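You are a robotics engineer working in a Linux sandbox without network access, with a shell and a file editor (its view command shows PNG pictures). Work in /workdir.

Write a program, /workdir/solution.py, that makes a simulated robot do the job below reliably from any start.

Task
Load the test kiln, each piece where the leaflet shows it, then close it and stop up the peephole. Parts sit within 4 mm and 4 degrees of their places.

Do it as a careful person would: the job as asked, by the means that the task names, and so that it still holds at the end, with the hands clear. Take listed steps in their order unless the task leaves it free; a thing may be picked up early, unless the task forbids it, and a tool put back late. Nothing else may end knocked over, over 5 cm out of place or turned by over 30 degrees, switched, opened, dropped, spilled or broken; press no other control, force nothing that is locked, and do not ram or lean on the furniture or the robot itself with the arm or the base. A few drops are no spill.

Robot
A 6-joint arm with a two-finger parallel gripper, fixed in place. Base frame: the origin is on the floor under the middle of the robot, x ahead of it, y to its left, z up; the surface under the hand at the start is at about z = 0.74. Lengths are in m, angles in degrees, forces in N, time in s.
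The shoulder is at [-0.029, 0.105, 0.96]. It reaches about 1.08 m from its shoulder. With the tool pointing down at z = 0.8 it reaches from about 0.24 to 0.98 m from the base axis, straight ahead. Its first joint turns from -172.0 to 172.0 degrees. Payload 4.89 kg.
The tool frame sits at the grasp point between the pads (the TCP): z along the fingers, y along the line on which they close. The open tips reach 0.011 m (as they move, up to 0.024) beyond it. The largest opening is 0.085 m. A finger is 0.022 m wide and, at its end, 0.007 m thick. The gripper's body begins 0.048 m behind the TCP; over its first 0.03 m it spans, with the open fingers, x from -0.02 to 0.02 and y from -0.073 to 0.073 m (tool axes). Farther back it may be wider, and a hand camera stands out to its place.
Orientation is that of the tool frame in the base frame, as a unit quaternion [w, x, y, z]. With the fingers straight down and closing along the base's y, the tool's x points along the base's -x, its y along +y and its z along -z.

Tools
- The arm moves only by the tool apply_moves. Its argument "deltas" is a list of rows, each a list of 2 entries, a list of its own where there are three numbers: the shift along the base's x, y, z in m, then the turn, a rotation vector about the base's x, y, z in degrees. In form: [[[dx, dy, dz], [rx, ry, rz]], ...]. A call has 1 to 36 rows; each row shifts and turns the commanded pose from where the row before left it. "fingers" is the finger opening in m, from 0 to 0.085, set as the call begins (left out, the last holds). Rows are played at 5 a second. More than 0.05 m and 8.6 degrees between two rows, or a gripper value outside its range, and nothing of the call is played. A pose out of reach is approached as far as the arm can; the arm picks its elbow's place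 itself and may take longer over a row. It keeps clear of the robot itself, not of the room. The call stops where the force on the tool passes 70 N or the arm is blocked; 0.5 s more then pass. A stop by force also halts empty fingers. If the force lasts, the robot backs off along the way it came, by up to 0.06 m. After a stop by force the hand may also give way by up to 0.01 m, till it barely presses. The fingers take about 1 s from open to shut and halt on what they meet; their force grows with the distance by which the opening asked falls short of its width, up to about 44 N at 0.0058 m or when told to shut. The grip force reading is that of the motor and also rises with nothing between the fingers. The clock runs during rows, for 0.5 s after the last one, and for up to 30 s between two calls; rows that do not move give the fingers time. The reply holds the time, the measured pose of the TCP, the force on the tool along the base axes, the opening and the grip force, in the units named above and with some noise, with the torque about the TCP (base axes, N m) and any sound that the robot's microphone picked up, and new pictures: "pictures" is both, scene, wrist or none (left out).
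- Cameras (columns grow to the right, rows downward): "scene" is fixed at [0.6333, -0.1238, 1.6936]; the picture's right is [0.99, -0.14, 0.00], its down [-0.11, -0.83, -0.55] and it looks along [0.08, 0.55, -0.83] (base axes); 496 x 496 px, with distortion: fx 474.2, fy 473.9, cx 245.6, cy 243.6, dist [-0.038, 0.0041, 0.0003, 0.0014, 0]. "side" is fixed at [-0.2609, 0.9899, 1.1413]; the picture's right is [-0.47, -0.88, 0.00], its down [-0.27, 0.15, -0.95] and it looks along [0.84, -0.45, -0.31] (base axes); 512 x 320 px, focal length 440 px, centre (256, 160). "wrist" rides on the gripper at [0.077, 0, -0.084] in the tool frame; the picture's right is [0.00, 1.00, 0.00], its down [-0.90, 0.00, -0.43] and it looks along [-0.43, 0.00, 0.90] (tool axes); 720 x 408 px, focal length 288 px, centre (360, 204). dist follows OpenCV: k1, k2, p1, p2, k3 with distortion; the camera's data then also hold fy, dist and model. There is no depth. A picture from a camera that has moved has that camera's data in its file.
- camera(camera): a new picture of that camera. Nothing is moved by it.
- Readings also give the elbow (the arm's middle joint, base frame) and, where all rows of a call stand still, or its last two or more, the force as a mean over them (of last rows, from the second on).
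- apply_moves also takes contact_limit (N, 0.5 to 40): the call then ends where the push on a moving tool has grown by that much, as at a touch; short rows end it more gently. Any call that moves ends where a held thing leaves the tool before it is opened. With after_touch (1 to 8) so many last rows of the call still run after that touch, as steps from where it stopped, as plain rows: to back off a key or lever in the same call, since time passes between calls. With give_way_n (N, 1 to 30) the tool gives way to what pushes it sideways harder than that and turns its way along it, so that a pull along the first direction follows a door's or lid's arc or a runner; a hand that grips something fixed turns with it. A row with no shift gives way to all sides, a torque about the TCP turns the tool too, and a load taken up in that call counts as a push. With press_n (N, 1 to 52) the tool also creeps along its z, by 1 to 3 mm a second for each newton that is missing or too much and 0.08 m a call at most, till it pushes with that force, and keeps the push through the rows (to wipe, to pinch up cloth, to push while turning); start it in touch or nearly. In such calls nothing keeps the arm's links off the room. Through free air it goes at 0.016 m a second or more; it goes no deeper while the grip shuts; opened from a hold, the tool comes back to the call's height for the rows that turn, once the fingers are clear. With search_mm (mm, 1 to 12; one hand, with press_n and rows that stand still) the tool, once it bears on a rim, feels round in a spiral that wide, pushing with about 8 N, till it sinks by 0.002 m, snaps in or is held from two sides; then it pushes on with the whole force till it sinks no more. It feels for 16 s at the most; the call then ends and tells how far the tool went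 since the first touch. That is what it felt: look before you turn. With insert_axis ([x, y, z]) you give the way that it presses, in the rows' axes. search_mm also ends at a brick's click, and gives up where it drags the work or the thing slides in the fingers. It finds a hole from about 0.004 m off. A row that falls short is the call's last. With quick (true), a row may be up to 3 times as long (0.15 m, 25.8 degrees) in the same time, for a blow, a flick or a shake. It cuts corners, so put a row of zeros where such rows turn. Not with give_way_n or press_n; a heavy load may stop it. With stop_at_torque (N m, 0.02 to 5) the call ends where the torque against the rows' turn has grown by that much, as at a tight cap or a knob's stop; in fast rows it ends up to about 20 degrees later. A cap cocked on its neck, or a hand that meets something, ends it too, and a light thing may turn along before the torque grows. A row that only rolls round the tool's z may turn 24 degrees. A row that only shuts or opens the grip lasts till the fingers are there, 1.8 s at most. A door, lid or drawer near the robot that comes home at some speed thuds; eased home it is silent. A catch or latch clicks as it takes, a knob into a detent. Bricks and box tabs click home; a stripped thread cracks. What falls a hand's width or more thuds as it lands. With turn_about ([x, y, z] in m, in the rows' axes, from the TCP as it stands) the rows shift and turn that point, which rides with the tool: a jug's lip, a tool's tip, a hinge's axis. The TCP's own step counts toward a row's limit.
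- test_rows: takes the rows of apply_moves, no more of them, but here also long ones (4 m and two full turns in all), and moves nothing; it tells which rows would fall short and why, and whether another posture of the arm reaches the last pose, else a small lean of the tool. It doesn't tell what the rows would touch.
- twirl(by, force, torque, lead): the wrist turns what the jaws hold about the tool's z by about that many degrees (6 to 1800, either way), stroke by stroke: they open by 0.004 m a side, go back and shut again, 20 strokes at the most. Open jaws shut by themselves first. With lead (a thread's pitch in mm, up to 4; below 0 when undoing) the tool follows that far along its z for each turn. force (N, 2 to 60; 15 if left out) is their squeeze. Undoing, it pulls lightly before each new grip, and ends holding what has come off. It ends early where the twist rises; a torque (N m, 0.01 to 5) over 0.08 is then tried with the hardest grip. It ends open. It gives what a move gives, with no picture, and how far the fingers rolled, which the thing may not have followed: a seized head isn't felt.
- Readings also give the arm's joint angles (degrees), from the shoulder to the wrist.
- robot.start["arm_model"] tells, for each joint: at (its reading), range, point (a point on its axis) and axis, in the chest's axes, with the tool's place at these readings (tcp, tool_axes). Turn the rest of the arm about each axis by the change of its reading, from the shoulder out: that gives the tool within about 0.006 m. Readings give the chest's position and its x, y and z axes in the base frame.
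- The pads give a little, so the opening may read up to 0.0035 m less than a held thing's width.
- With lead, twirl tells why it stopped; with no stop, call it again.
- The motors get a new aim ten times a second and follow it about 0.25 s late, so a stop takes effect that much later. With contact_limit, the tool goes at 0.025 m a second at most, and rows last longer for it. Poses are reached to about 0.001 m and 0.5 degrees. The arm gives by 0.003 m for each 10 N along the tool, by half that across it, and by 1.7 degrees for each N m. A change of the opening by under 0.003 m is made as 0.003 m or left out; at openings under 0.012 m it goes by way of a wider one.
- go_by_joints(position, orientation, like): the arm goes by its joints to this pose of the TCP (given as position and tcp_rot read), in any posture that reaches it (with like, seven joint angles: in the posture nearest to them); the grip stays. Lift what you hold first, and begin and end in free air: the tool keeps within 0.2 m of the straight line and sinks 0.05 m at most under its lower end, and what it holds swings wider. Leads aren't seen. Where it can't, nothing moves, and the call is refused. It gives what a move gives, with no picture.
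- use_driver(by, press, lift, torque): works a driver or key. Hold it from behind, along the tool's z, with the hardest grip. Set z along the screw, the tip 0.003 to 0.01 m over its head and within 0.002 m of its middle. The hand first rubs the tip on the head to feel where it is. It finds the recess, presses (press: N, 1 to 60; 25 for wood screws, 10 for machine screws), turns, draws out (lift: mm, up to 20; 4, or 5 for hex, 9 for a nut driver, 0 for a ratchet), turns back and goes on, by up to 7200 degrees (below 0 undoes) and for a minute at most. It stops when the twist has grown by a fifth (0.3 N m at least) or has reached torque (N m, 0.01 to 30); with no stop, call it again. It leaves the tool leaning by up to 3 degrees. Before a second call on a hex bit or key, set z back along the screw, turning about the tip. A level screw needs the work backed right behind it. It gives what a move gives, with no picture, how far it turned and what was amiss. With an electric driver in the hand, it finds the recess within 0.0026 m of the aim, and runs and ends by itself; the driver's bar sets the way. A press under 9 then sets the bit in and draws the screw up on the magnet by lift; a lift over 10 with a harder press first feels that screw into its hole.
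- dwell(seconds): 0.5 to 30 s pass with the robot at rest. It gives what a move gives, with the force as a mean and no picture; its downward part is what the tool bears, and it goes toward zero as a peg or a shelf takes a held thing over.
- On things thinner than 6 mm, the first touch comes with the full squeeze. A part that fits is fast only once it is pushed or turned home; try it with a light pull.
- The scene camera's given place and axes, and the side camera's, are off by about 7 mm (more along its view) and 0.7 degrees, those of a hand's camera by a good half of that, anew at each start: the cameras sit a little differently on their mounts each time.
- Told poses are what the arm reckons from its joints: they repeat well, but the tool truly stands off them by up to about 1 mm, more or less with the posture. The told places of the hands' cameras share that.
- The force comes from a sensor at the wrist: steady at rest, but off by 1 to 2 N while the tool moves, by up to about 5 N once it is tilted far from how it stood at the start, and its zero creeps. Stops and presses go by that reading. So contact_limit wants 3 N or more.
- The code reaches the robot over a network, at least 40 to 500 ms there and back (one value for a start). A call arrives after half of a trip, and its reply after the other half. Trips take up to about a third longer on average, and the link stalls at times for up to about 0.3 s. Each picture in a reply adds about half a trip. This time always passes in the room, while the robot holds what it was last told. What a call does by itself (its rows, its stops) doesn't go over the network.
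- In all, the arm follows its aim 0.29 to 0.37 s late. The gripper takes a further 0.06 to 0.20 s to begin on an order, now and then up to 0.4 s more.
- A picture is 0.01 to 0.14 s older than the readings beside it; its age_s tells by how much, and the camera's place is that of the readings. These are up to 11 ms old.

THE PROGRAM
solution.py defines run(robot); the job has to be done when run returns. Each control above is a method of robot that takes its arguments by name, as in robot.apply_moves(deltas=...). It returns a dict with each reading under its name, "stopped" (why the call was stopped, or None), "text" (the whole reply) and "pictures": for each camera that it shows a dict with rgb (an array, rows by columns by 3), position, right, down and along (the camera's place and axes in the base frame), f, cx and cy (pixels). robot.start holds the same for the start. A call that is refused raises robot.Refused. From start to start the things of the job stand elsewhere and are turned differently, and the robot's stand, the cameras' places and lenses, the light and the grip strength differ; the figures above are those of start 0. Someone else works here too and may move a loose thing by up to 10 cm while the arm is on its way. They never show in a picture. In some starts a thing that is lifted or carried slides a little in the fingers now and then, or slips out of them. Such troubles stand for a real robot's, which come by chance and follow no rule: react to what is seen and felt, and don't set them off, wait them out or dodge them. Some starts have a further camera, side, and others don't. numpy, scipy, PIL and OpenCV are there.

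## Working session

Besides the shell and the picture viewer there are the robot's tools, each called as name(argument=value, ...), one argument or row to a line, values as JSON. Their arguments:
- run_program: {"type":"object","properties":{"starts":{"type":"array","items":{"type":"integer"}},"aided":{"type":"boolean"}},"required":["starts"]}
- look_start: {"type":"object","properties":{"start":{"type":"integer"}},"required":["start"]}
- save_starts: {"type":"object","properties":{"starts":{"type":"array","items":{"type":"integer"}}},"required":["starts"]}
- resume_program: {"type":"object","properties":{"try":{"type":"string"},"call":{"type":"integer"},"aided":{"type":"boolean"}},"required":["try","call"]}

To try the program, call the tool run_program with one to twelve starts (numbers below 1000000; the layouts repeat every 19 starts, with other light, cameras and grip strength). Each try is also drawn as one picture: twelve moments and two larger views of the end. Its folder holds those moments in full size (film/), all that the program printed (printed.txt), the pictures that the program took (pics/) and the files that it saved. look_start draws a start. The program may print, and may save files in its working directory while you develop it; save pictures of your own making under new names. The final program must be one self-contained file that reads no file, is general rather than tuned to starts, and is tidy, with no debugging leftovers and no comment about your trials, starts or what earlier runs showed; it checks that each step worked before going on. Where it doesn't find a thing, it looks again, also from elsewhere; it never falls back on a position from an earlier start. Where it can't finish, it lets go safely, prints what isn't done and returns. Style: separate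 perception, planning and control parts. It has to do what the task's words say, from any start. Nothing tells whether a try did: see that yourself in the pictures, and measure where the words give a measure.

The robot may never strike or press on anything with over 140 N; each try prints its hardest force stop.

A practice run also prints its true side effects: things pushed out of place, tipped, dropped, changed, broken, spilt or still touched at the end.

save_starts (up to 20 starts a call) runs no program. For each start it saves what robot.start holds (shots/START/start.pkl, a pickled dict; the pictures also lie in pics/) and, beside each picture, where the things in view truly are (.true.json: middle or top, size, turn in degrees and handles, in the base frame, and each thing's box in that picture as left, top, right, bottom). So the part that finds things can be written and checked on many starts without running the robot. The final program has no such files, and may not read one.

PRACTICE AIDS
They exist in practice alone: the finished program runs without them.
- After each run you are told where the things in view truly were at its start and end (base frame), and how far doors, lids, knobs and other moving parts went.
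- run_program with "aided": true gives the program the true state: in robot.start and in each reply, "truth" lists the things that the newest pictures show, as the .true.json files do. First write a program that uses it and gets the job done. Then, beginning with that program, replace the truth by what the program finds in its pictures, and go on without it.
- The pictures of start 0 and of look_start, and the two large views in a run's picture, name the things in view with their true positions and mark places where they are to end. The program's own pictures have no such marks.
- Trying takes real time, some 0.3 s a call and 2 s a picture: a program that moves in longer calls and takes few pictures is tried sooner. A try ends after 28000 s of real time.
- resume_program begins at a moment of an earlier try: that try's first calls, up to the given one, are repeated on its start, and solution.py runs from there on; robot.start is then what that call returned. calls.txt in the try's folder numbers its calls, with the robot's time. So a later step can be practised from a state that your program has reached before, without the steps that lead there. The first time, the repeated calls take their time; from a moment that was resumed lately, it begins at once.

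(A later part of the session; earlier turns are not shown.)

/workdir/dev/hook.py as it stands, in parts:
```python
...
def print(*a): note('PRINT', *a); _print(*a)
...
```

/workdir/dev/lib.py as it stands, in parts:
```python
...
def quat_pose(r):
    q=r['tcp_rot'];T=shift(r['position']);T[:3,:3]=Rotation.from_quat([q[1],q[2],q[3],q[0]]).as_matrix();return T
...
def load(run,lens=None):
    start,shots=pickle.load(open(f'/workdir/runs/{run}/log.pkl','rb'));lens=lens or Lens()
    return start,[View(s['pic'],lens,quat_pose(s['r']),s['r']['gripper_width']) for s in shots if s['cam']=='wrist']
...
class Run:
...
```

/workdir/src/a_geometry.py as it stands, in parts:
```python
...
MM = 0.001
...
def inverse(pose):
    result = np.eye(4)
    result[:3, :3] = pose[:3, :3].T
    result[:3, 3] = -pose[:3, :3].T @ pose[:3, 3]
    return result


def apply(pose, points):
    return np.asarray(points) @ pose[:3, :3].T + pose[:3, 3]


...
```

```bash
cd /workdir
cat src/e_arm.py; cat dev/trk.py; cat > dev/t50.py <<'E'
exec(open('/workdir/dev/lib.py').read())
R=Run('031_start213');K=R.scene[0].pose
for n,name,kw,r in R.calls:
    if n in (109,110,111):
        P=quat_pose(R.calls[n-2][3]);print(n,r['t'],r['stopped'],r.get('sound'),r['text'][:300] if n==110 else '')
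        p=P[:3,3].copy()
        for d,w in kw['deltas'][:12]:
            p=p+d;print('   ',(apply(inverse(K),p)/MM).round(),np.round(w,1))
        print([t for t in r['truth']['things'] if 'prop' in t['name']] if isinstance(r['truth'],dict) else [t for t in r['truth'] if 'prop' in t['name']])
E
python dev/t50.py
```

```text
# ======================================================================================
# Planning
# ======================================================================================

class Kinematics:
    """The six joints of the arm, in the posture that it starts in (elbow up, wrist outward)."""

    def __init__(self, start):
        model = start["arm_model"]
        point, axis = np.array(model["point"]), np.array(model["axis"])
        self.hub = np.array(start["chest position"]) + point[0]
        self.upper = length(np.cross(point[3] - point[1], axis[1]))
        self.fore = length(np.cross(point[4] - point[3], axis[1]))
        self.aside = (point[5] - point[0]) @ axis[1]
        self.wrist = (point[5] - point[6]) @ axis[5]
        self.hand = (np.array(model["tcp"]) - point[5]) @ axis[6]
        self.limits = np.delete(np.array(model["range"]), 2, axis=0)

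    def joints(self, pose, spare=0.0):
        """The joint angles for a tool pose, or None; `spare` is the reach to keep in hand."""
        x, z = pose[:3, 0], pose[:3, 2]
        centre = pose[:3, 3] - self.hand * z - self.hub
        radius = np.hypot(centre[0], centre[1])
        if radius < 0.3:
            return None
        pan = np.arctan2(centre[1], centre[0]) - np.arcsin(self.aside / radius)
        out, side = np.array([np.cos(pan), np.sin(pan), 0]), np.array([-np.sin(pan), np.cos(pan), 0])
        link = unit(np.cross(z, side))
        wrist = centre - self.wrist * link
        stretch = np.hypot(wrist @ out, wrist[2])
        if stretch > self.upper + self.fore - spare:
            return None
        elbow = np.arccos(min((stretch ** 2 - self.upper ** 2 - self.fore ** 2)
                              / (2 * self.upper * self.fore), 0.999))
        lift = (np.arctan2(wrist @ out, wrist[2])
                - np.arctan2(self.fore * np.sin(elbow), self.upper + self.fore * np.cos(elbow)))
        pitch = np.arctan2(-link[2], link @ out)
        roll = np.arctan2(np.cross(x, link) @ z, -link @ x)
        angles = np.degrees([pan, lift, elbow, lift + elbow - pitch, np.arccos(z @ side), roll])
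        inside = (angles > self.limits[:, 0]) & (angles < self.limits[:, 1])
        return angles if inside.all() else None

    def reaches(self, pose, spare=6 * MM):
        """Whether the pose is in reach with some stretch and some roll to spare."""
        angles = self.joints(pose, spare)
        return angles is not None and abs(angles[5]) < self.limits[5, 1] - 1000 * spare

    def forearm(self, pose):
        """Points over the forearm and the housing at its end, which stands out to the right of the hand."""
        pan, lift, elbow = self.joints(pose, -5 * MM)[:3]
        return apply(shift(self.hub) @ turn(pan * Z) @ turn(lift * Y) @ shift(self.upper * Z)
                     @ turn(elbow * Y) @ shift(self.fore * Z), FOREARM)

    def flight(self, start, end, level, tuck):
        """Tool poses that rise to a level, drawn in by `tuck`, go round the arm's base and come down.

        The hand turns the way that keeps the last joint off its stops. None if a pose is out of reach.
        """
        first, last = self.joints(start, -5 * MM), self.joints(end, -5 * MM)
        spin = (last[0] - last[5]) - (first[0] - first[5])
        spin += wrap(bearing(end[:, 1]) - bearing(start[:, 1]) - spin)
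        unspun = turn(-spin * Z) @ end
        places = []
        for pose, angles in ((start, first), (end, last)):
            out = pose[:2, 3] - self.hub[:2]
            places.append(np.array([length(out), angles[0] + wrap(bearing(out) - angles[0]), pose[2, 3]]))
        corners = np.array([(*places[0], 0), (places[0][0] - tuck, places[0][1], level, 0),
                            (places[1][0] - tuck, places[1][1], level, 1), (*places[1], 1)])
        poses = [start]
        for a, b in itertools.pairwise(corners):
            count = int(np.ceil(length((b - a) * (1, np.radians(a[0]), 1, np.radians(spin) / 8)) / 0.02))
            for radius, pan, z, share in np.linspace(a, b, count + 1)[1:]:
                pose = turn(spin * share * Z) @ blend(start, unspun, share)
                pose[:3, 3] = apply(turn(pan * Z), (radius, 0, z)) + self.hub * (1, 1, 0)
                if self.joints(pose, 2 * MM) is None:
                    return None
                poses.append(pose)
        return poses


def hand_pose(place, heading, lean=0.0):
    """Fingers down and the camera facing the heading; a lean tips the fingers that way too."""
    return shift(place) @ turn(heading * Z) @ turn((180 - lean) * Y)


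def viewpoint(target, heading, lean, distance):
    """The tool pose whose camera shows the target in the part of the picture free of fingers."""
    pose = hand_pose((0, 0, 0), heading, lean)
    sight = apply(turn(14 * Y), CAMERA_ALONG)
    return shift(target - apply(pose, CAMERA_AT + distance * sight)) @ pose


# python dev/trk.py RUN [word]: true changes of place, picture by picture (aided runs)
exec(open('/workdir/dev/lib.py').read())
R=Run(sys.argv[1]);k=inverse(R.scene[0].pose);last={}
for n,name,kw,r in R.calls:
    for t in r.get('truth') or []:
        if t['name'] not in SH or (len(sys.argv)>2 and sys.argv[2] not in t['name']): continue
        c=np.array(t['centre']);L=last.setdefault(t['name'],[])
        if not any(length(c-p)<.003 for p in L[-3 if 'prop' in t['name'] or 'shelf' in t['name'] else -1:]):
            L.append(c);print(n,round(r['t']),t['name'],(apply(k,c)/MM).round(),t.get('tilt'),'tcp',(apply(k,r['position'])/MM).round())
109 268.2 None None 
    [-403. -163.   46.] [-0. -0.  0.]
    [-403. -163.   58.] [-0. -0.  0.]
    [-403. -163.   75.] [-0.  -0.1  0. ]
    [-403. -163.   93.] [-0.  -0.1  0. ]
    [-403. -163.  104.] [-0. -0.  0.]
    [-403. -163.  110.] [-0. -0.  0.]
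[{'name': 'kiln prop', 'centre': [0.278, 0.692, 0.829], 'size': [0.12, 0.018, 0.038], 'yaw': -59.0, 'tilt': 1, 'foot_top_z': [0.809, 0.848]}, {'name': 'kiln prop', 'centre': [0.715, 0.559, 0.802], 'size': [0.12, 0.018, 0.038], 'yaw': 135.0, 'tilt': 0, 'foot_top_z': [0.783, 0.821]}]
110 270.0 stopped in row 6: the held thing left the tool; the commanded pose is now the measured one None t: 270.0
position: [0.3008, 0.6556, 0.8998]
tcp_rot: [-0.002, 0.805, -0.593, 0.0]
wrist_force: [0.5, -0.2, 0.2]
wrist_torque: [0.03, 0.04, -0.02]
gripper_width: 0.0105
finger_force: 0.1
joint angles: [58.8, 33.3, 0.0, 83.1, 116.6, 90.0, -48.4]
elbow: [0.1749, 0.2031, 1.3151]
joints allow a turn abou
    [-401. -168.  118.] [0. 0. 0.]
    [-396. -176.  135.] [0. 0. 0.]
    [-389. -190.  160.] [0. 0. 0.]
    [-375. -181.  160.] [ 0.   0.  -7.1]
    [-360. -172.  160.] [ 0.   0.  -7.2]
    [-344. -164.  160.] [ 0.  -0.  -7.2]
    [-329. -156.  160.] [ 0.  -0.  -7.2]
    [-313. -148.  160.] [ 0.  -0.  -7.2]
    [-297. -141.  160.] [ 0.  -0.  -7.2]
    [-281. -134.  160.] [ 0.  -0.  -7.2]
    [-265. -127.  160.] [ 0.  -0.  -7.2]
    [-248. -121.  160.] [ 0.  -0.  -7.2]
[{'name': 'kiln prop', 'centre': [0.196, 0.579, 0.142], 'size': [0.12, 0.018, 0.038], 'yaw': 71.0, 'tilt': 32, 'foot_top_z': [0.093, 0.19]}, {'name': 'kiln prop', 'centre': [0.715, 0.559, 0.802], 'size': [0.12, 0.018, 0.038], 'yaw': 135.0, 'tilt': 0, 'foot_top_z': [0.783, 0.821]}]
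111 274.4 None None 
    [-361. -173.  175.] [0. 0. 0.]
    [-361. -173.  204.] [0. 0. 0.]
    [-361. -173.  248.] [0. 0. 0.]
    [-361. -173.  279.] [ 0.2  0.  -2.2]
    [-362. -175.  279.] [ 0.6  0.1 -7.3]
    [-363. -176.  279.] [ 0.6  0.1 -7.3]
    [-364. -177.  279.] [ 0.6 -0.  -7.3]
    [-365. -179.  279.] [ 0.6 -0.1 -7.3]
    [-366. -180.  279.] [ 0.6 -0.2 -7.3]
    [-367. -182.  279.] [ 0.5 -0.2 -7.3]
    [-368. -183.  279.] [ 0.5 -0.3 -7.3]
    [-369. -184.  279.] [ 0.5 -0.4 -7.3]
[{'name': 'kiln prop', 'centre': [0.156, 0.499, 0.019], 'size': [0.12, 0.018, 0.038], 'yaw': -167.0, 'tilt': 180, 'foot_top_z': [0.0, 0.038]}, {'name': 'kiln prop', 'centre': [0.715, 0.559, 0.802], 'size': [0.12, 0.018, 0.038], 'yaw': 135.0, 'tilt': 0, 'foot_top_z': [0.783, 0.821]}]
```

```bash
cd /workdir && cat > dev/slips.py <<'E'
# all slip-outs of all logged runs: where, how high, outcome
exec(open('/workdir/dev/lib.py').read())
import os
tot=0
for d in sorted(glob.glob('/workdir/runs/*')):
    if not os.path.exists(d+'/log.pkl') or int(os.path.basename(d)[:3])<int(sys.argv[1]): continue
    try: L=pickle.load(open(d+'/log.pkl','rb'))
    except Exception: continue
    if not isinstance(L,dict) or 'calls' not in L: continue
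    sc=[n[4] for n in L['notes'] if n[4]]
    if not sc: continue
    K=inverse(sc[0][0][1]);tot+=1
    for i,(n,name,kw,r) in enumerate(L['calls']):
        if 'left the tool' in (r.get('stopped') or ''):
            what=[t for m,_,t,_,_ in L['notes'] if m<=n and t.startswith('hold')][-1].split()[1]
            grip=[(m,t) for m,_,t,_,_ in L['notes'] if m<=n and t.startswith('grip')][-1]
            g=L['calls'][grip[0]-1][3]
            nxt=[t for m,_,t,_,_ in L['notes'] if m>n and t.startswith('found')][:1]
            print(os.path.basename(d),what,'calls since grip',n-grip[0],'row',r['stopped'].split()[3],'of',len(kw['deltas']),'dt',round(r['t']-g['t'],1),'from',(apply(K,g['position'])/MM).round(),'at',(apply(K,r['position'])/MM).round(),'F',g['finger_force'],nxt)
print(tot,'runs')
E
python dev/slips.py 15
```

```text
016_start23 wall calls since grip 2 row 6: of 6 dt 2.7 from [-348.   -8.  101.] at [-348.   -9.  168.] F 17.0 ['found wall section 0.78 [-0.341  0.075  0.055] 0']
016_start24 cone calls since grip 3 row 6: of 15 dt 5.0 from [ 187. -132.   25.] at [ 163. -113.  184.] F 19.4 ['found cone pack 0.79 [ 0.197 -0.133  0.018] 0']
023_start41 lid calls since grip 2 row 6: of 6 dt 2.7 from [366.  46.  54.] at [366.  46. 118.] F 16.3 ['found lid 0.75 [0.367 0.048 0.026] 0']
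023_start41 lid calls since grip 2 row 6: of 6 dt 2.8 from [366.  46.  54.] at [366.  46. 120.] F 19.8 ['found lid 0.84 [0.366 0.048 0.025] 0']
027_start103 shelf calls since grip 2 row 6: of 6 dt 3.2 from [-275.  -94.   24.] at [-275.  -94.   94.] F 23.1 ['found shelf 0.88 [-0.275 -0.091  0.004] 0']
027_start104 prop calls since grip 2 row 5: of 6 dt 3.2 from [-368. -142.   40.] at [-368. -142.   96.] F 21.7 ['found prop 0.91 [-0.368 -0.143  0.019] 0']
027_start111 shelf calls since grip 2 row 6: of 6 dt 2.8 from [-265. -104.   24.] at [-266. -104.   94.] F 39.0 ['found shelf 0.89 [-0.266 -0.106  0.004] 0']
027_start111 lid calls since grip 2 row 6: of 6 dt 2.8 from [327.  48.  53.] at [327.  48. 122.] F 39.0 ['found lid 0.89 [0.329 0.051 0.025] 0']
029_start201 prop calls since grip 2 row 6: of 6 dt 2.6 from [-150.    0.   39.] at [-150.   -0.  106.] F 23.9 ['found prop 0.92 [-0.152 -0.     0.019] 0']
029_start202 prop calls since grip 2 row 6: of 6 dt 3.1 from [-448.  -82.   40.] at [-448.  -82.  108.] F 24.5 ['found prop 0.9 [-0.45  -0.084  0.019] 0']
029_start205 shelf calls since grip 3 row 11: of 11 dt 6.1 from [-176. -115.   23.] at [-35.   0. 173.] F 36.9 ['found shelf 0.76 [-0.143 -0.004  0.004] 0']
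029_start205 shelf calls since grip 2 row 6: of 6 dt 3.3 from [-300. -100.   22.] at [-300. -100.   92.] F 37.5 ['found shelf 0.85 [-0.298 -0.098  0.004] 0']
029_start205 shelf calls since grip 2 row 6: of 6 dt 3.4 from [-300. -100.   22.] at [-300. -100.   92.] F 29.9 ['found shelf 0.54 [ 0.368 -0.057  0.029] 0']
031_start205 prop calls since grip 2 row 6: of 6 dt 3.0 from [-375. -173.   40.] at [-375. -172.  110.] F 33.3 ['found prop 0.87 [-0.37  -0.16   0.019] 0']
031_start213 prop calls since grip 2 row 6: of 6 dt 2.7 from [-360.  -88.   40.] at [-360.  -88.  106.] F 20.0 ['found prop 0.9 [-0.359 -0.084  0.019] 0']
031_start213 prop calls since grip 3 row 6: of 28 dt 4.7 from [-403. -163.   41.] at [-361. -173.  160.] F 19.4 ['found prop 0.52 [-0.025  0.007  0.1  ] 0']
031_start220 shelf calls since grip 2 row 6: of 6 dt 3.0 from [ -69. -156.   22.] at [ -69. -156.   92.] F 32.0 ['found shelf 0.88 [-0.071 -0.157  0.004] 0']
031_start220 shelf calls since grip 3 row 6: of 16 dt 4.8 from [-350. -100.   23.] at [-305.  -73.  173.] F 31.9 ['found shelf 0.9 [-0.336 -0.092  0.004] 0']
031_start220 shelf calls since grip 3 row 5: of 16 dt 4.7 from [-336.  -92.   23.] at [-317.  -82.  173.] F 32.2 ['found shelf 0.92 [-0.336 -0.094  0.004] 0']
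031_start220 shelf calls since grip 2 row 6: of 6 dt 3.0 from [-499. -100.   23.] at [-499. -100.   92.] F 32.8 ['found shelf 0.91 [-0.5   -0.101  0.004] 0']
031_start220 shelf calls since grip 3 row 23: of 24 dt 8.2 from [-499. -100.   22.] at [ 11.   5. 174.] F 32.4 ['found shelf 0.8 [-0.014  0.012  0.094] 0']
67 runs
```

```bash
cd /workdir && for s in 205 218 219 220; do echo == $s; grep -n -B16 -m1 "out of place" runs/031_start$s/notes.txt | cut -d- -f2- | cut -c1-150; done; echo; grep -h "doubt?" runs/031_start*/notes.txt | awk '{print $4,$5,$6,$7,$8,$9}' | sort | awk '{k=$1; if($2 ~ /^[0-9]/){n=$2;s=$3}else{n=$3;s=$4}; a[k" "n]=a[k" "n]" "s} END{for(k in a) print k, a[k]}' | sort
```

```text
== 205
243 p69 move purple bowl 2.2 uncover
245 p70 sight purple bowl 0.75 [0.0001 0.    ]
249 p70 grip 44.9 25.4 [-0.5, 0.5, 1.0] [0.2 0.5 0.5]
250 p71 hold purple bowl 0.41 0.73 [ 1.4 -0.3 -1. ] [ 0.  -0.1  0. ] 
253 p72 hold purple bowl 0.66 0.66
256 p72 touch 0.5 [0.3, 0.8, 1.3] 44.9 [0.5 0.2 0.5]
260 p73 sight purple bowl 0.76 [0.0003 0.    ]
260 p73 move shelf 5.4 uncover
263 p74 sight shelf 0.91 [0.0006 0.0801]
267 p74 grip 52.1 37.3 [-0.4, 0.2, 1.4] [-0.2 -0.1 -0. ]
268 p75 hold shelf 0.7 0.84 [-0.2 -0.1 -0.3] [-0.2 -0.1  0. ] 
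271 p76 hold shelf 0.14 0.87 [0.4 0.  2.6] [ 0.1 -0.3 -0. ] SLID
274 p76 touch 0.5 [-0.4, -0.1, 1.4] 52.1 [ 0.3 -0.3  0.5]
278 p77 sight shelf 0.87 [0.001  0.0387]
282 p79 PRINT an outlook is left out: there is no clear way
282 p79 sight pink dish 0.76 [0.0004 0.0001]
146:282 p79 PRINT wall section: something in the kiln is out of place
== 218
273 p72 sight green vase 0.82 [0.0004 0.    ]
273 p72 move cone pack 3.0 uncover
275 p73 sight cone pack 0.77 [2.000e-04 4.252e-01]
279 p73 grip 42.0 26.7 [0.1, -0.6, 1.6] [0.  0.3 0.5]
280 p74 hold cone pack 0.66 0.73 [ 0.2 -0.2 -0. ] [-0.3  0.5 -0.3] 
283 p75 hold cone pack 0.64 0.64
286 p75 touch 0.1 [0.5, -0.7, 1.5] 42.0 [-0.1  0.5  0.1]
290 p76 sight cone pack 0.77 [0.0003 0.0788]
290 p76 move shelf 5.4 uncover
292 p77 sight shelf 0.85 [0.001  0.0053]
296 p77 grip 52.1 27.6 [0.2, -1.0, 1.1] [ 0.5  0.1 -0.7]
297 p78 hold shelf 0.5 0.87 [ 1.  -0.  -1.1] [-0.1 -0.5  0.2] 
300 p79 hold shelf 0.88 0.88
303 p79 touch -0.2 [0.7, -0.6, 1.3] 52.1 [-0.3  0.  -0.2]
307 p80 sight shelf 0.91 [0.0006 0.325 ]
313 p83 sight prop 0.82 [0.0006 0.1002]
156:313 p83 PRINT wall section: something in the kiln is out of place
== 219
290 p77 move cone pack 2.7 uncover
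292 p78 sight cone pack 0.62 [0.0004 0.3875]
296 p78 grip 17.9 27.5 [0.4, 0.0, 0.7] [ 0.2  0.  -0.2]
297 p79 hold cone pack 0.47 0.71 [-0.9 -0.5  1. ] [ 0.2  0.1 -0.4] 
300 p80 hold cone pack 0.75 0.75
303 p80 touch -0.3 [0.7, 0.5, 0.7] 17.9 [ 0.4  0.2 -0.3]
307 p81 sight cone pack 0.86 [3.000e-04 5.951e-01]
307 p81 move shelf 3.0 uncover
309 p82 sight shelf 0.86 [0.0003 0.028 ]
313 p82 grip 52.0 36.2 [0.5, 0.1, 0.6] [-0.3  0.  -0.3]
314 p83 hold shelf 0.61 0.76 [-0.1 -0.3 -0.4] [-0.1 -0.5  0.1] 
317 p84 hold shelf 0.76 0.76
320 p84 touch 0.0 [0.4, 0.4, 0.2] 52.0 [0.3 0.6 0. ]
324 p85 sight shelf 0.95 [0.0009 0.0134]
330 p88 sight prop 0.77 [0.0012 0.2076]
336 p91 sight yellow dish 0.71 [0.0008 0.    ]
163:336 p91 PRINT wall section: something in the kiln is out of place
== 220
328 p90 sight blue cup 0.82 [0.0004 0.    ]
328 p90 move purple bowl 2.8 uncover
330 p91 sight purple bowl 0.76 [0.0005 0.    ]
334 p91 grip 44.7 19.8 [0.5, -0.1, 0.7] [ 0.  -0.   0.5]
335 p92 hold purple bowl 0.59 0.73 [ 1.6  0.2 -1.7] [ 0.2  1.2 -0. ] 
338 p93 hold purple bowl 0.7 0.7
341 p93 touch 0.2 [0.7, -0.1, 0.9] 44.7 [ 0.2 -0.2  0.2]
345 p94 sight purple bowl 0.7 [0.0006 0.    ]
345 p94 move shelf 3.4 uncover
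347 p95 sight shelf 0.89 [0.0009 0.0275]
352 p95 grip 52.0 32.4 [0.5, -0.4, 0.5] [ 0.   0.2 -0.7]
353 p96 hold shelf 0.48 0.85 [ 0.5 -0.  -1.6] [-0.1 -0.3  0.2] 
356 p97 hold shelf 0.86 0.86
359 p97 touch -0.5 [0.2, -0.3, 1.1] 52.0 [-0.1  0.3 -0.5]
363 p98 sight shelf 0.91 [0.0005 0.1065]
369 p101 sight pink dish 0.72 [0.0008 0.    ]
186:369 p101 PRINT wall section: something in the kiln is out of place

blue 2  0.74 0.75 0.76 0.76 0.77 0.77 0.79 0.79 0.8 0.8 0.81 0.82 0.82 0.82 0.83 0.83 0.83 0.86 0.86 0.86 0.87
blue 4  0.61 0.62 0.69 0.71 0.71 0.72 0.72 0.73 0.73 0.74 0.75 0.76 0.76 0.77 0.77
bung 1  0.67 0.74 0.75 0.78 0.79 0.8 0.81 0.84 0.85 0.86 0.9
cone 2  0.5 0.57 0.58 0.62 0.62 0.62 0.67 0.67 0.67 0.67 0.68 0.69 0.72 0.73 0.74 0.75 0.75 0.76 0.81 0.82
cone 4  0.41 0.52 0.62 0.63 0.64 0.65 0.67 0.67 0.68 0.68 0.7 0.72 0.72 0.74 0.74
green 2  0.68 0.71 0.75 0.75 0.76 0.76 0.76 0.77 0.77 0.78 0.79 0.8 0.81 0.81 0.82 0.83 0.83 0.83 0.83 0.84 0.84 0.84 0.85 0.85 0.86 0.88
green 4  0.67 0.72 0.73 0.74 0.74 0.74 0.74 0.74 0.75 0.76 0.76 0.76 0.8 0.82 0.82
lid 2  0.63 0.76 0.8 0.8 0.82 0.84 0.85 0.87 0.87 0.88 0.89
pink 1  0.69 0.72 0.73 0.74 0.75 0.76 0.78 0.8 0.8 0.81 0.82 0.82 0.83 0.84 0.85
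pink 2  0.59 0.62 0.63 0.63 0.64 0.64 0.65 0.65 0.66 0.67 0.67 0.67 0.67 0.69 0.69 0.69 0.7 0.7 0.71 0.72 0.72 0.72 0.73 0.74
prop 0  1 1
prop 1  0.74
prop 2  0.58 0.59 0.63 0.71 0.73 0.76 0.78 0.78 0.8 0.8 0.8 0.81 0.81 0.83 0.83 0.83 0.83 0.83 0.83 0.83 0.83 0.83 0.84 0.84 0.84 0.84 0.85 0.85 0.85 0.85 0.85 0.85 0.85 0.86 0.86 0.86 0.87 0.87 0.87 0.88 0.88 0.88 0.88 0.88 0.88 0.88 0.89 0.9 0.9 0.9 0.91 0.92 0.92 0.93 0.94 0.94
prop 4  0.58 0.61 0.61 0.62 0.63 0.65 0.65 0.67 0.7 0.71 0.74 0.76 0.78 0.81
purple 2  0.46 0.55 0.59 0.6 0.65 0.65 0.66 0.7 0.71 0.74 0.78 0.78 0.81
purple 4  0.57 0.57 0.62 0.62 0.64 0.64 0.64 0.64 0.66 0.66 0.68 0.69 0.69 0.71 0.71
shelf 2  0.61 0.64 0.66 0.66 0.68 0.69 0.7 0.72 0.72 0.72 0.73 0.73 0.73 0.73 0.74 0.76
shelf 4  0.66 0.66 0.68 0.68 0.69 0.7 0.71 0.71 0.71 0.71 0.71 0.72 0.72 0.72 0.73 0.73 0.74 0.74 0.74 0.75 0.76 0.76 0.77 0.77 0.77 0.77 0.77 0.78 0.8 0.81
wall 2  0.61 0.68 0.68 0.72 0.74 0.74 0.74 0.75 0.76 0.76 0.77 0.78 0.78 0.78
yellow 1  0.59 0.67 0.67 0.7 0.73 0.74 0.75 0.75 0.76 0.77 0.77 0.77 0.8 0.81 0.81
yellow 2  0.69 0.71 0.73 0.74 0.74 0.75 0.76 0.78 0.78 0.78 0.78 0.8 0.8 0.81 0.81 0.81 0.81 0.82 0.83 0.83 0.84 0.84 0.84 0.84 0.86 0.86 0.88
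```

```bash
cd /workdir && sed -n 1,330p src/c_view.py
```

```text
# ======================================================================================
# Perception
# ======================================================================================

class Thing:
    """A shape at a pose."""

    def __init__(self, shape, pose):
        self.shape, self.pose = shape, pose

    @property
    def middle(self):
        return apply(self.pose, self.shape.middle)

    @property
    def corners(self):
        return apply(self.pose, self.shape.corners)

    @property
    def shell(self):
        return apply(self.pose, self.shape.shell)

    @property
    def bottom(self):
        return self.corners[:, 2].min()

    @property
    def top(self):
        return self.corners[:, 2].max()

    def moved(self, change):
        return Thing(self.shape, change @ self.pose)


def aligned(thing, pose):
    """The same thing, described by the one of its like poses that lies nearest to this pose."""
    ahead = thing.pose[:3, :3].T @ pose[:3, :2]
    yaw = bearing((ahead[0, 0] + ahead[1, 1], ahead[1, 0] - ahead[0, 1]))
    if thing.shape.symmetry:
        yaw -= wrap(yaw, thing.shape.symmetry)
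    return Thing(thing.shape, thing.pose @ turn(yaw * Z))


def offset(thing, pose):
    """How far a thing is from a pose: the distance of its middle, and the turn."""
    return np.array([length(thing.middle - apply(pose, thing.shape.middle)),
                     length(turn_between(aligned(thing, pose).pose, pose))])


def clearance(points, things, above=-np.inf):
    """The least gap, up to 0.05 m, between points and those parts of things that rise above a level."""
    gap = 0.05
    for thing in things:
        local = apply(inverse(thing.pose), points)
        for solid in thing.shape.bulk:
            near = ((local > solid.low - gap) & (local < solid.high + gap)).all(axis=1)
            if near.any() and apply(thing.pose, solid.corners)[:, 2].max() > above:
                gap = min(gap, solid.distance(local[near]).min())
    return gap


def can_clash(thing, other):
    """All shapes shut each other out, except that the bung goes into the wall section."""
    return (thing.shape, other.shape) != (BUNG, WALL)


def overlaps(thing, others):
    """Whether much of a thing would lie within the others."""
    core = apply(thing.pose, thing.shape.core)
    return clearance(core, [other for other in others if can_clash(thing, other)]) < -2 * MM


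def sample(image, pixels):
    """The image's values at (column, row) places, interpolated."""
    flat = (np.reshape(pixels, (-1, 2)) - 0.5).astype(np.float32)
    width = 1024
    padded = np.zeros((len(flat) // width + 1, width, 2), np.float32)
    padded.reshape(-1, 2)[:len(flat)] = flat
    values = cv2.remap(image, padded, None, cv2.INTER_LINEAR, borderMode=cv2.BORDER_REPLICATE)
    return values.reshape(-1, *image.shape[2:])[:len(flat)].reshape(*pixels.shape[:-1], *image.shape[2:])


class Lens:
    """A camera: its told seat on what carries it, how it truly sits there, and how grey looks to it."""

    def __init__(self, picture, carrier=np.eye(4)):
        told = shift(picture["position"])
        told[:3, :3] = Rotation.from_matrix(
            np.c_[picture["right"], picture["down"], picture["along"]]).as_matrix()
        self.seat = inverse(carrier) @ told
        self.mount = np.eye(4)
        self.grey = np.full(3, 110.0)


class View:
    """One picture with its camera; for the hand's camera also the tool's pose and opening."""

    def __init__(self, picture, lens, tool=np.eye(4), opening=None):
        rgb = np.asarray(picture["rgb"])
        self.focal = np.array([picture["f"], picture.get("fy", picture["f"])])
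        self.centre = np.array([picture["cx"], picture["cy"]])
        if picture.get("dist") is not None:
            matrix = np.vstack([np.c_[np.diag(self.focal), self.centre - 0.5], Z])
            rgb = cv2.undistort(rgb, matrix, np.asarray(picture["dist"], float))
        self.image = cv2.GaussianBlur(rgb.astype(np.float32), (0, 0), 0.7)
        self.size = np.array(rgb.shape[1::-1])
        self.lens, self.tool = lens, tool
        self.fingers = [] if opening is None else fingers(round(opening / MM))

    @property
    def camera(self):
        return self.tool @ self.lens.seat @ self.lens.mount

    @property
    def eye(self):
        return self.camera[:3, 3]

    def project(self, points):
        local = apply(inverse(self.camera), points)
        return local[..., :2] / np.maximum(local[..., 2:], 1e-3) * self.focal + self.centre

    def on_level(self, pixels, z):
        """Where the sight lines of pixels meet the level z (very far away if they don't)."""
        flat = (np.asarray(pixels, float) - self.centre) / self.focal
        rays = np.concatenate([flat, np.ones_like(flat[..., :1])], axis=-1) @ self.camera[:3, :3].T
        return self.eye + rays * (z - self.eye[2]) / np.minimum(rays[..., 2:], -1e-3)

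    def pixel_size(self, point):
        return max(apply(inverse(self.camera), point)[2], 0.03) / self.focal[0]

    def frames(self, pixels, border=3):
        return ((pixels > border) & (pixels < self.size - border)).all(axis=-1)

    def shows(self, points, others=()):
        """Which points lie in the picture, hidden neither by the fingers nor by other things."""
        seen = self.frames(self.project(points))
        blockers = [(self.tool, self.fingers, 1.2 * MM)] if self.fingers else []
        blockers += [(other.pose, other.shape.bulk, -0.8 * MM) for other in others]
        for pose, solids, margin in blockers:
            back = inverse(pose)
            local, eye = apply(back, points), apply(back, self.eye)
            for solid in solids:
                seen[seen] = ~solid.hides(local[seen], eye, margin)
        return seen

    def tint(self, colour):
        """How surely each pixel has this colour (0 to 1)."""
        hue, saturation, value = self.shades
        if colour == "pale":
            return np.clip((value - 1.1) / 0.4, 0, 1) * (saturation < 0.48)
        if colour == "buff":
            tan = (np.abs(hue - 40) < 14) & (saturation > 0.17)
            return np.clip((value - 1.5) / 0.3, tan, 1) * (saturation < 0.45)
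        if colour == "black":
            return np.clip((0.9 - value) / 0.35, 0, 1) * (saturation < 0.25)
        middle, tolerance, least, most = HUES[colour]
        return np.float32((np.abs(wrap(hue - middle)) < tolerance) & (saturation > least)
                          & (saturation < most) & (value > 0.25))

    def shades(self):
        return cv2.split(cv2.cvtColor(np.float32((self.image + 3) / self.lens.grey), cv2.COLOR_RGB2HSV))

    def clear(self):
        """1 for the pixels that look down past the fingers."""
        pixels = np.stack(np.meshgrid(*map(np.arange, self.size)), axis=-1)
        mask = np.float32(np.linalg.norm(self.on_level(pixels, TABLE_Z) - self.eye, axis=-1) < 2)
        for solid in self.fingers:
            outline = cv2.convexHull(np.int32(self.project(apply(self.tool, solid.corners)).clip(-5e3, 5e3)))
            cv2.fillConvexPoly(mask, outline, 0)
        return cv2.erode(mask, np.ones((7, 7)))

    def from_above(self, values, grid):
        """Pixel values laid out on a grid of level points; 0 where the view doesn't show them."""
        steps = np.c_[grid[0, 1] - grid[0, 0], grid[1, 0] - grid[0, 0], grid[0, 0] - self.eye]
        matrix = np.vstack([np.c_[np.diag(self.focal), self.centre - 0.5], Z]) @ self.camera[:3, :3].T @ steps
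        return cv2.warpPerspective(values * self.clear, matrix, grid.shape[1::-1],
                                   flags=cv2.INTER_LINEAR | cv2.WARP_INVERSE_MAP)

    def edge_maps(self):
        """How clear an edge runs through each pixel (0 to 1), for eight directions."""
        scale = self.image.mean(axis=2, keepdims=True) + 25
        across = cv2.Sobel(self.image, cv2.CV_32F, 1, 0) / 4 / scale
        down = cv2.Sobel(self.image, cv2.CV_32F, 0, 1) / 4 / scale
        xx, xy, yy = (across * across).sum(axis=2), (across * down).sum(axis=2), (down * down).sum(axis=2)
        strength = np.sqrt(xx + yy)
        clarity = strength / (strength + 0.12)
        direction = 0.5 * np.arctan2(2 * xy, xx - yy)
        return np.stack([cv2.GaussianBlur(clarity * np.cos(direction - k * np.pi / 8) ** 8, (0, 0), 0.8)
                         for k in range(8)])


class Outline:
    """The edges of a thing that a view should show, as points with their normals in the picture."""

    def __init__(self, thing, view, others=(), most=None):
        rows = thing.shape.edges
        eye = apply(inverse(thing.pose), view.eye)
        sight = unit(eye - rows[:, :3])
        first, second = (sight * rows[:, 6:9]).sum(axis=1), (sight * rows[:, 9:12]).sum(axis=1)
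        sharp = np.where(rows[:, 12] == BODY_EDGE, (rows[:, 6:9] * rows[:, 9:12]).sum(axis=1) < 0.6,
                         rows[:, 12] != ROUND_LIP)
        wanted = ((first > 0) != (second > 0)) | (sharp & (first > 0.12) & (second > 0.12))
        rows = rows[wanted & (np.abs((sight * rows[:, 3:6]).sum(axis=1)) < 0.93)]
        if most and len(rows) > most:
            rows = rows[np.linspace(0, len(rows) - 1, most).astype(int)]
        if len(thing.shape.solids) > 1:
            for solid in thing.shape.solids:
                rows = rows[~solid.hides(rows[:, :3], eye, -0.3 * MM)]
        whole = max(len(rows), 1)
        rows = rows[view.shows(apply(thing.pose, rows[:, :3]), others)]
        self.view, self.share = view, len(rows) / whole
        self.local, self.kinds = rows[:, :3], rows[:, 12]
        self.pixels = view.project(apply(thing.pose, self.local))
        ahead = view.project(apply(thing.pose, self.local + 0.1 * MM * rows[:, 3:6]))
        self.normals = unit(ahead - self.pixels)[:, ::-1] * (-1, 1)

    def match(self, reach):
        """Find the picture's edge near each point: its offset in pixels and its clarity (0 to 1)."""
        steps = np.arange(-np.ceil(reach) - 2.5, np.ceil(reach) + 2.6, 0.5)
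        across = self.pixels[:, None] + steps[:, None] * self.normals[:, None]
        beside = self.normals[:, None, ::-1] * (-1, 1)
        profile = sum(sample(self.view.image, across + side * beside) for side in (-1, 0, 1)) / 3
        step = np.linalg.norm(profile[:, 6:-2] - profile[:, 2:-6], axis=2)
        dip = 2 * ((profile[:, 8:] + profile[:, :-8]) / 2 - profile[:, 4:-4]).mean(axis=2).clip(0)
        strength = np.where(self.kinds[:, None] == PEN_LINE, dip, step)
        strength /= profile.mean(axis=(1, 2))[:, None] + 25
        before, here, after = strength[:, :-2], strength[:, 1:-1], strength[:, 2:]
        clarity = np.where((here >= before) & (here > after), here ** 2 / (here ** 2 + 0.07 ** 2), 0)
        offsets = steps[5:-5] + 0.25 * (before - after) / np.minimum(before - 2 * here + after, -1e-9)
        merit = clarity * np.sqrt(here) * np.exp(-0.5 * (steps[5:-5] / reach) ** 2)
        best = np.arange(len(merit)), merit.argmax(axis=1)
        return np.where(clarity[best] > 0, offsets[best], 0), clarity[best]

    def support(self):
        """How well the picture bears out each point (0 to 1)."""
        offsets, clarity = self.match(1.5)
        return clarity * np.exp(-0.5 * (offsets / 0.9) ** 2)

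    def misfit(self, pose):
        """How far the points move along their normals if the thing is at this pose."""
        return ((self.view.project(apply(pose, self.local)) - self.pixels) * self.normals).sum(axis=1)


def nudge(steps):
    """A small pose from three shifts in mm and three turns in degrees."""
    return shift(steps[:3] * MM) @ turn(steps[3:])


def solve_step(outlines, reach, misfits, amounts, spreads):
    """One robust least-squares step that brings outlines onto the edges of their pictures.

    `misfits(amounts)` gives the outlines' moves; `spreads` tell how far each amount may stray.
    """
    offsets, clarity = np.concatenate([outline.match(reach) for outline in outlines], axis=1)
    now = misfits(amounts)
    slopes = np.stack([(misfits(amounts + 0.01 * axis) - now) / 0.01 for axis in np.eye(len(amounts))], 1)
    stiffness = np.diag(2.0 / np.square(spreads))
    change = np.zeros(len(amounts))
    for scale in (reach, reach / 2, reach / 4, reach / 4):
        weights = clarity / (1 + ((offsets - now - slopes @ change) / max(scale, 0.4)) ** 2)
        weighted = slopes.T * weights
        change = np.linalg.solve(weighted @ slopes + stiffness,
                                 weighted @ (offsets - now) - stiffness @ amounts)
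    return amounts + change


# How far a fit may stray along and about each axis (mm, degrees).
STANDING = np.array([30, 30, 0.5, 0.01, 0.01, 30])
PERCHED = np.array([10, 10, 6, 6, 6, 10])
IN_FINGERS = np.array([6, 1, 4, 1, 8, 1])
ASKEW = np.array([6, 1, 6, 3, 8, 5])
IN_PEEPHOLE = np.array([2, 2, 1, 2, 10, 1])


def refine(thing, views, others=(), spreads=STANDING, axes=None, reaches=(4, 3, 2, 1.5)):
    """Fit a thing to the edges in the views; the spreads hold along the given axes, else the base's."""
    pivot = shift(thing.middle) if axes is None else axes

    def pose_for(amounts):
        return pivot @ nudge(amounts) @ inverse(pivot) @ thing.pose

    amounts = np.zeros(6)
    for reach in reaches:
        outlines = [Outline(Thing(thing.shape, pose_for(amounts)), view, others) for view in views]
        outlines = [outline for outline in outlines if len(outline.local) > 5]
        if outlines:
            amounts = solve_step(
                outlines, reach,
                lambda tried: np.concatenate([o.misfit(pose_for(tried)) for o in outlines]),
                amounts, spreads)
    return Thing(thing.shape, pose_for(amounts))


def edge_support(thing, view, others=()):
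    """The share of a thing's expected edges that the picture has, and the share in view at all."""
    outline = Outline(thing, view, others)
    return (float(outline.support().mean()), outline.share) if len(outline.local) >= 10 else (0.0, 0.0)


def search(thing, view, extent, swing, others=(), plane=np.eye(4)):
    """The best of a grid of shifts (up to `extent`) and turns (up to `swing`) in a frame's x-y plane."""
    step = 1.6 * view.pixel_size(thing.middle)
    shifts = level_grid(extent, extent, step).reshape(-1, 3) @ plane[:3, :3].T
    turns = 1 + 2 * int(np.ceil(np.radians(swing) * thing.shape.radius / (1.5 * step)))
    best, best_merit = thing, 0
    for angle in np.linspace(-swing, swing, turns):
        pose = turn(angle * plane[:3, 2], thing.middle) @ thing.pose
        outline = Outline(Thing(thing.shape, pose), view, others, most=150)
        if len(outline.local) < 10:
            continue
        pixels = view.project(apply(pose, outline.local) + shifts[:, None])
        columns, rows = pixels.astype(int).clip(0, view.size - 1).transpose(2, 0, 1)
        bins = np.round(np.arctan2(*outline.normals.T[::-1]) * 8 / np.pi).astype(int) % 8
        merits = (view.edge_maps[bins, rows, columns] * view.frames(pixels)).mean(axis=1)
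        if merits.max() > best_merit:
            best, best_merit = Thing(thing.shape, shift(shifts[merits.argmax()]) @ pose), merits.max()
    return best


def calibrate(kiln, views):
    """Fit the kiln base and the hand camera's seat on its mount together; gives the base."""
    lens = views[0].lens
    spreads = np.array([100, 100, 3, 0.01, 0.01, 30, 5, 5, 9, 0.8, 0.8, 0.8])

    def adopt(amounts):
        lens.mount = nudge(amounts[6:])
        return Thing(KILN, kiln.pose @ nudge(amounts[:6]))
```

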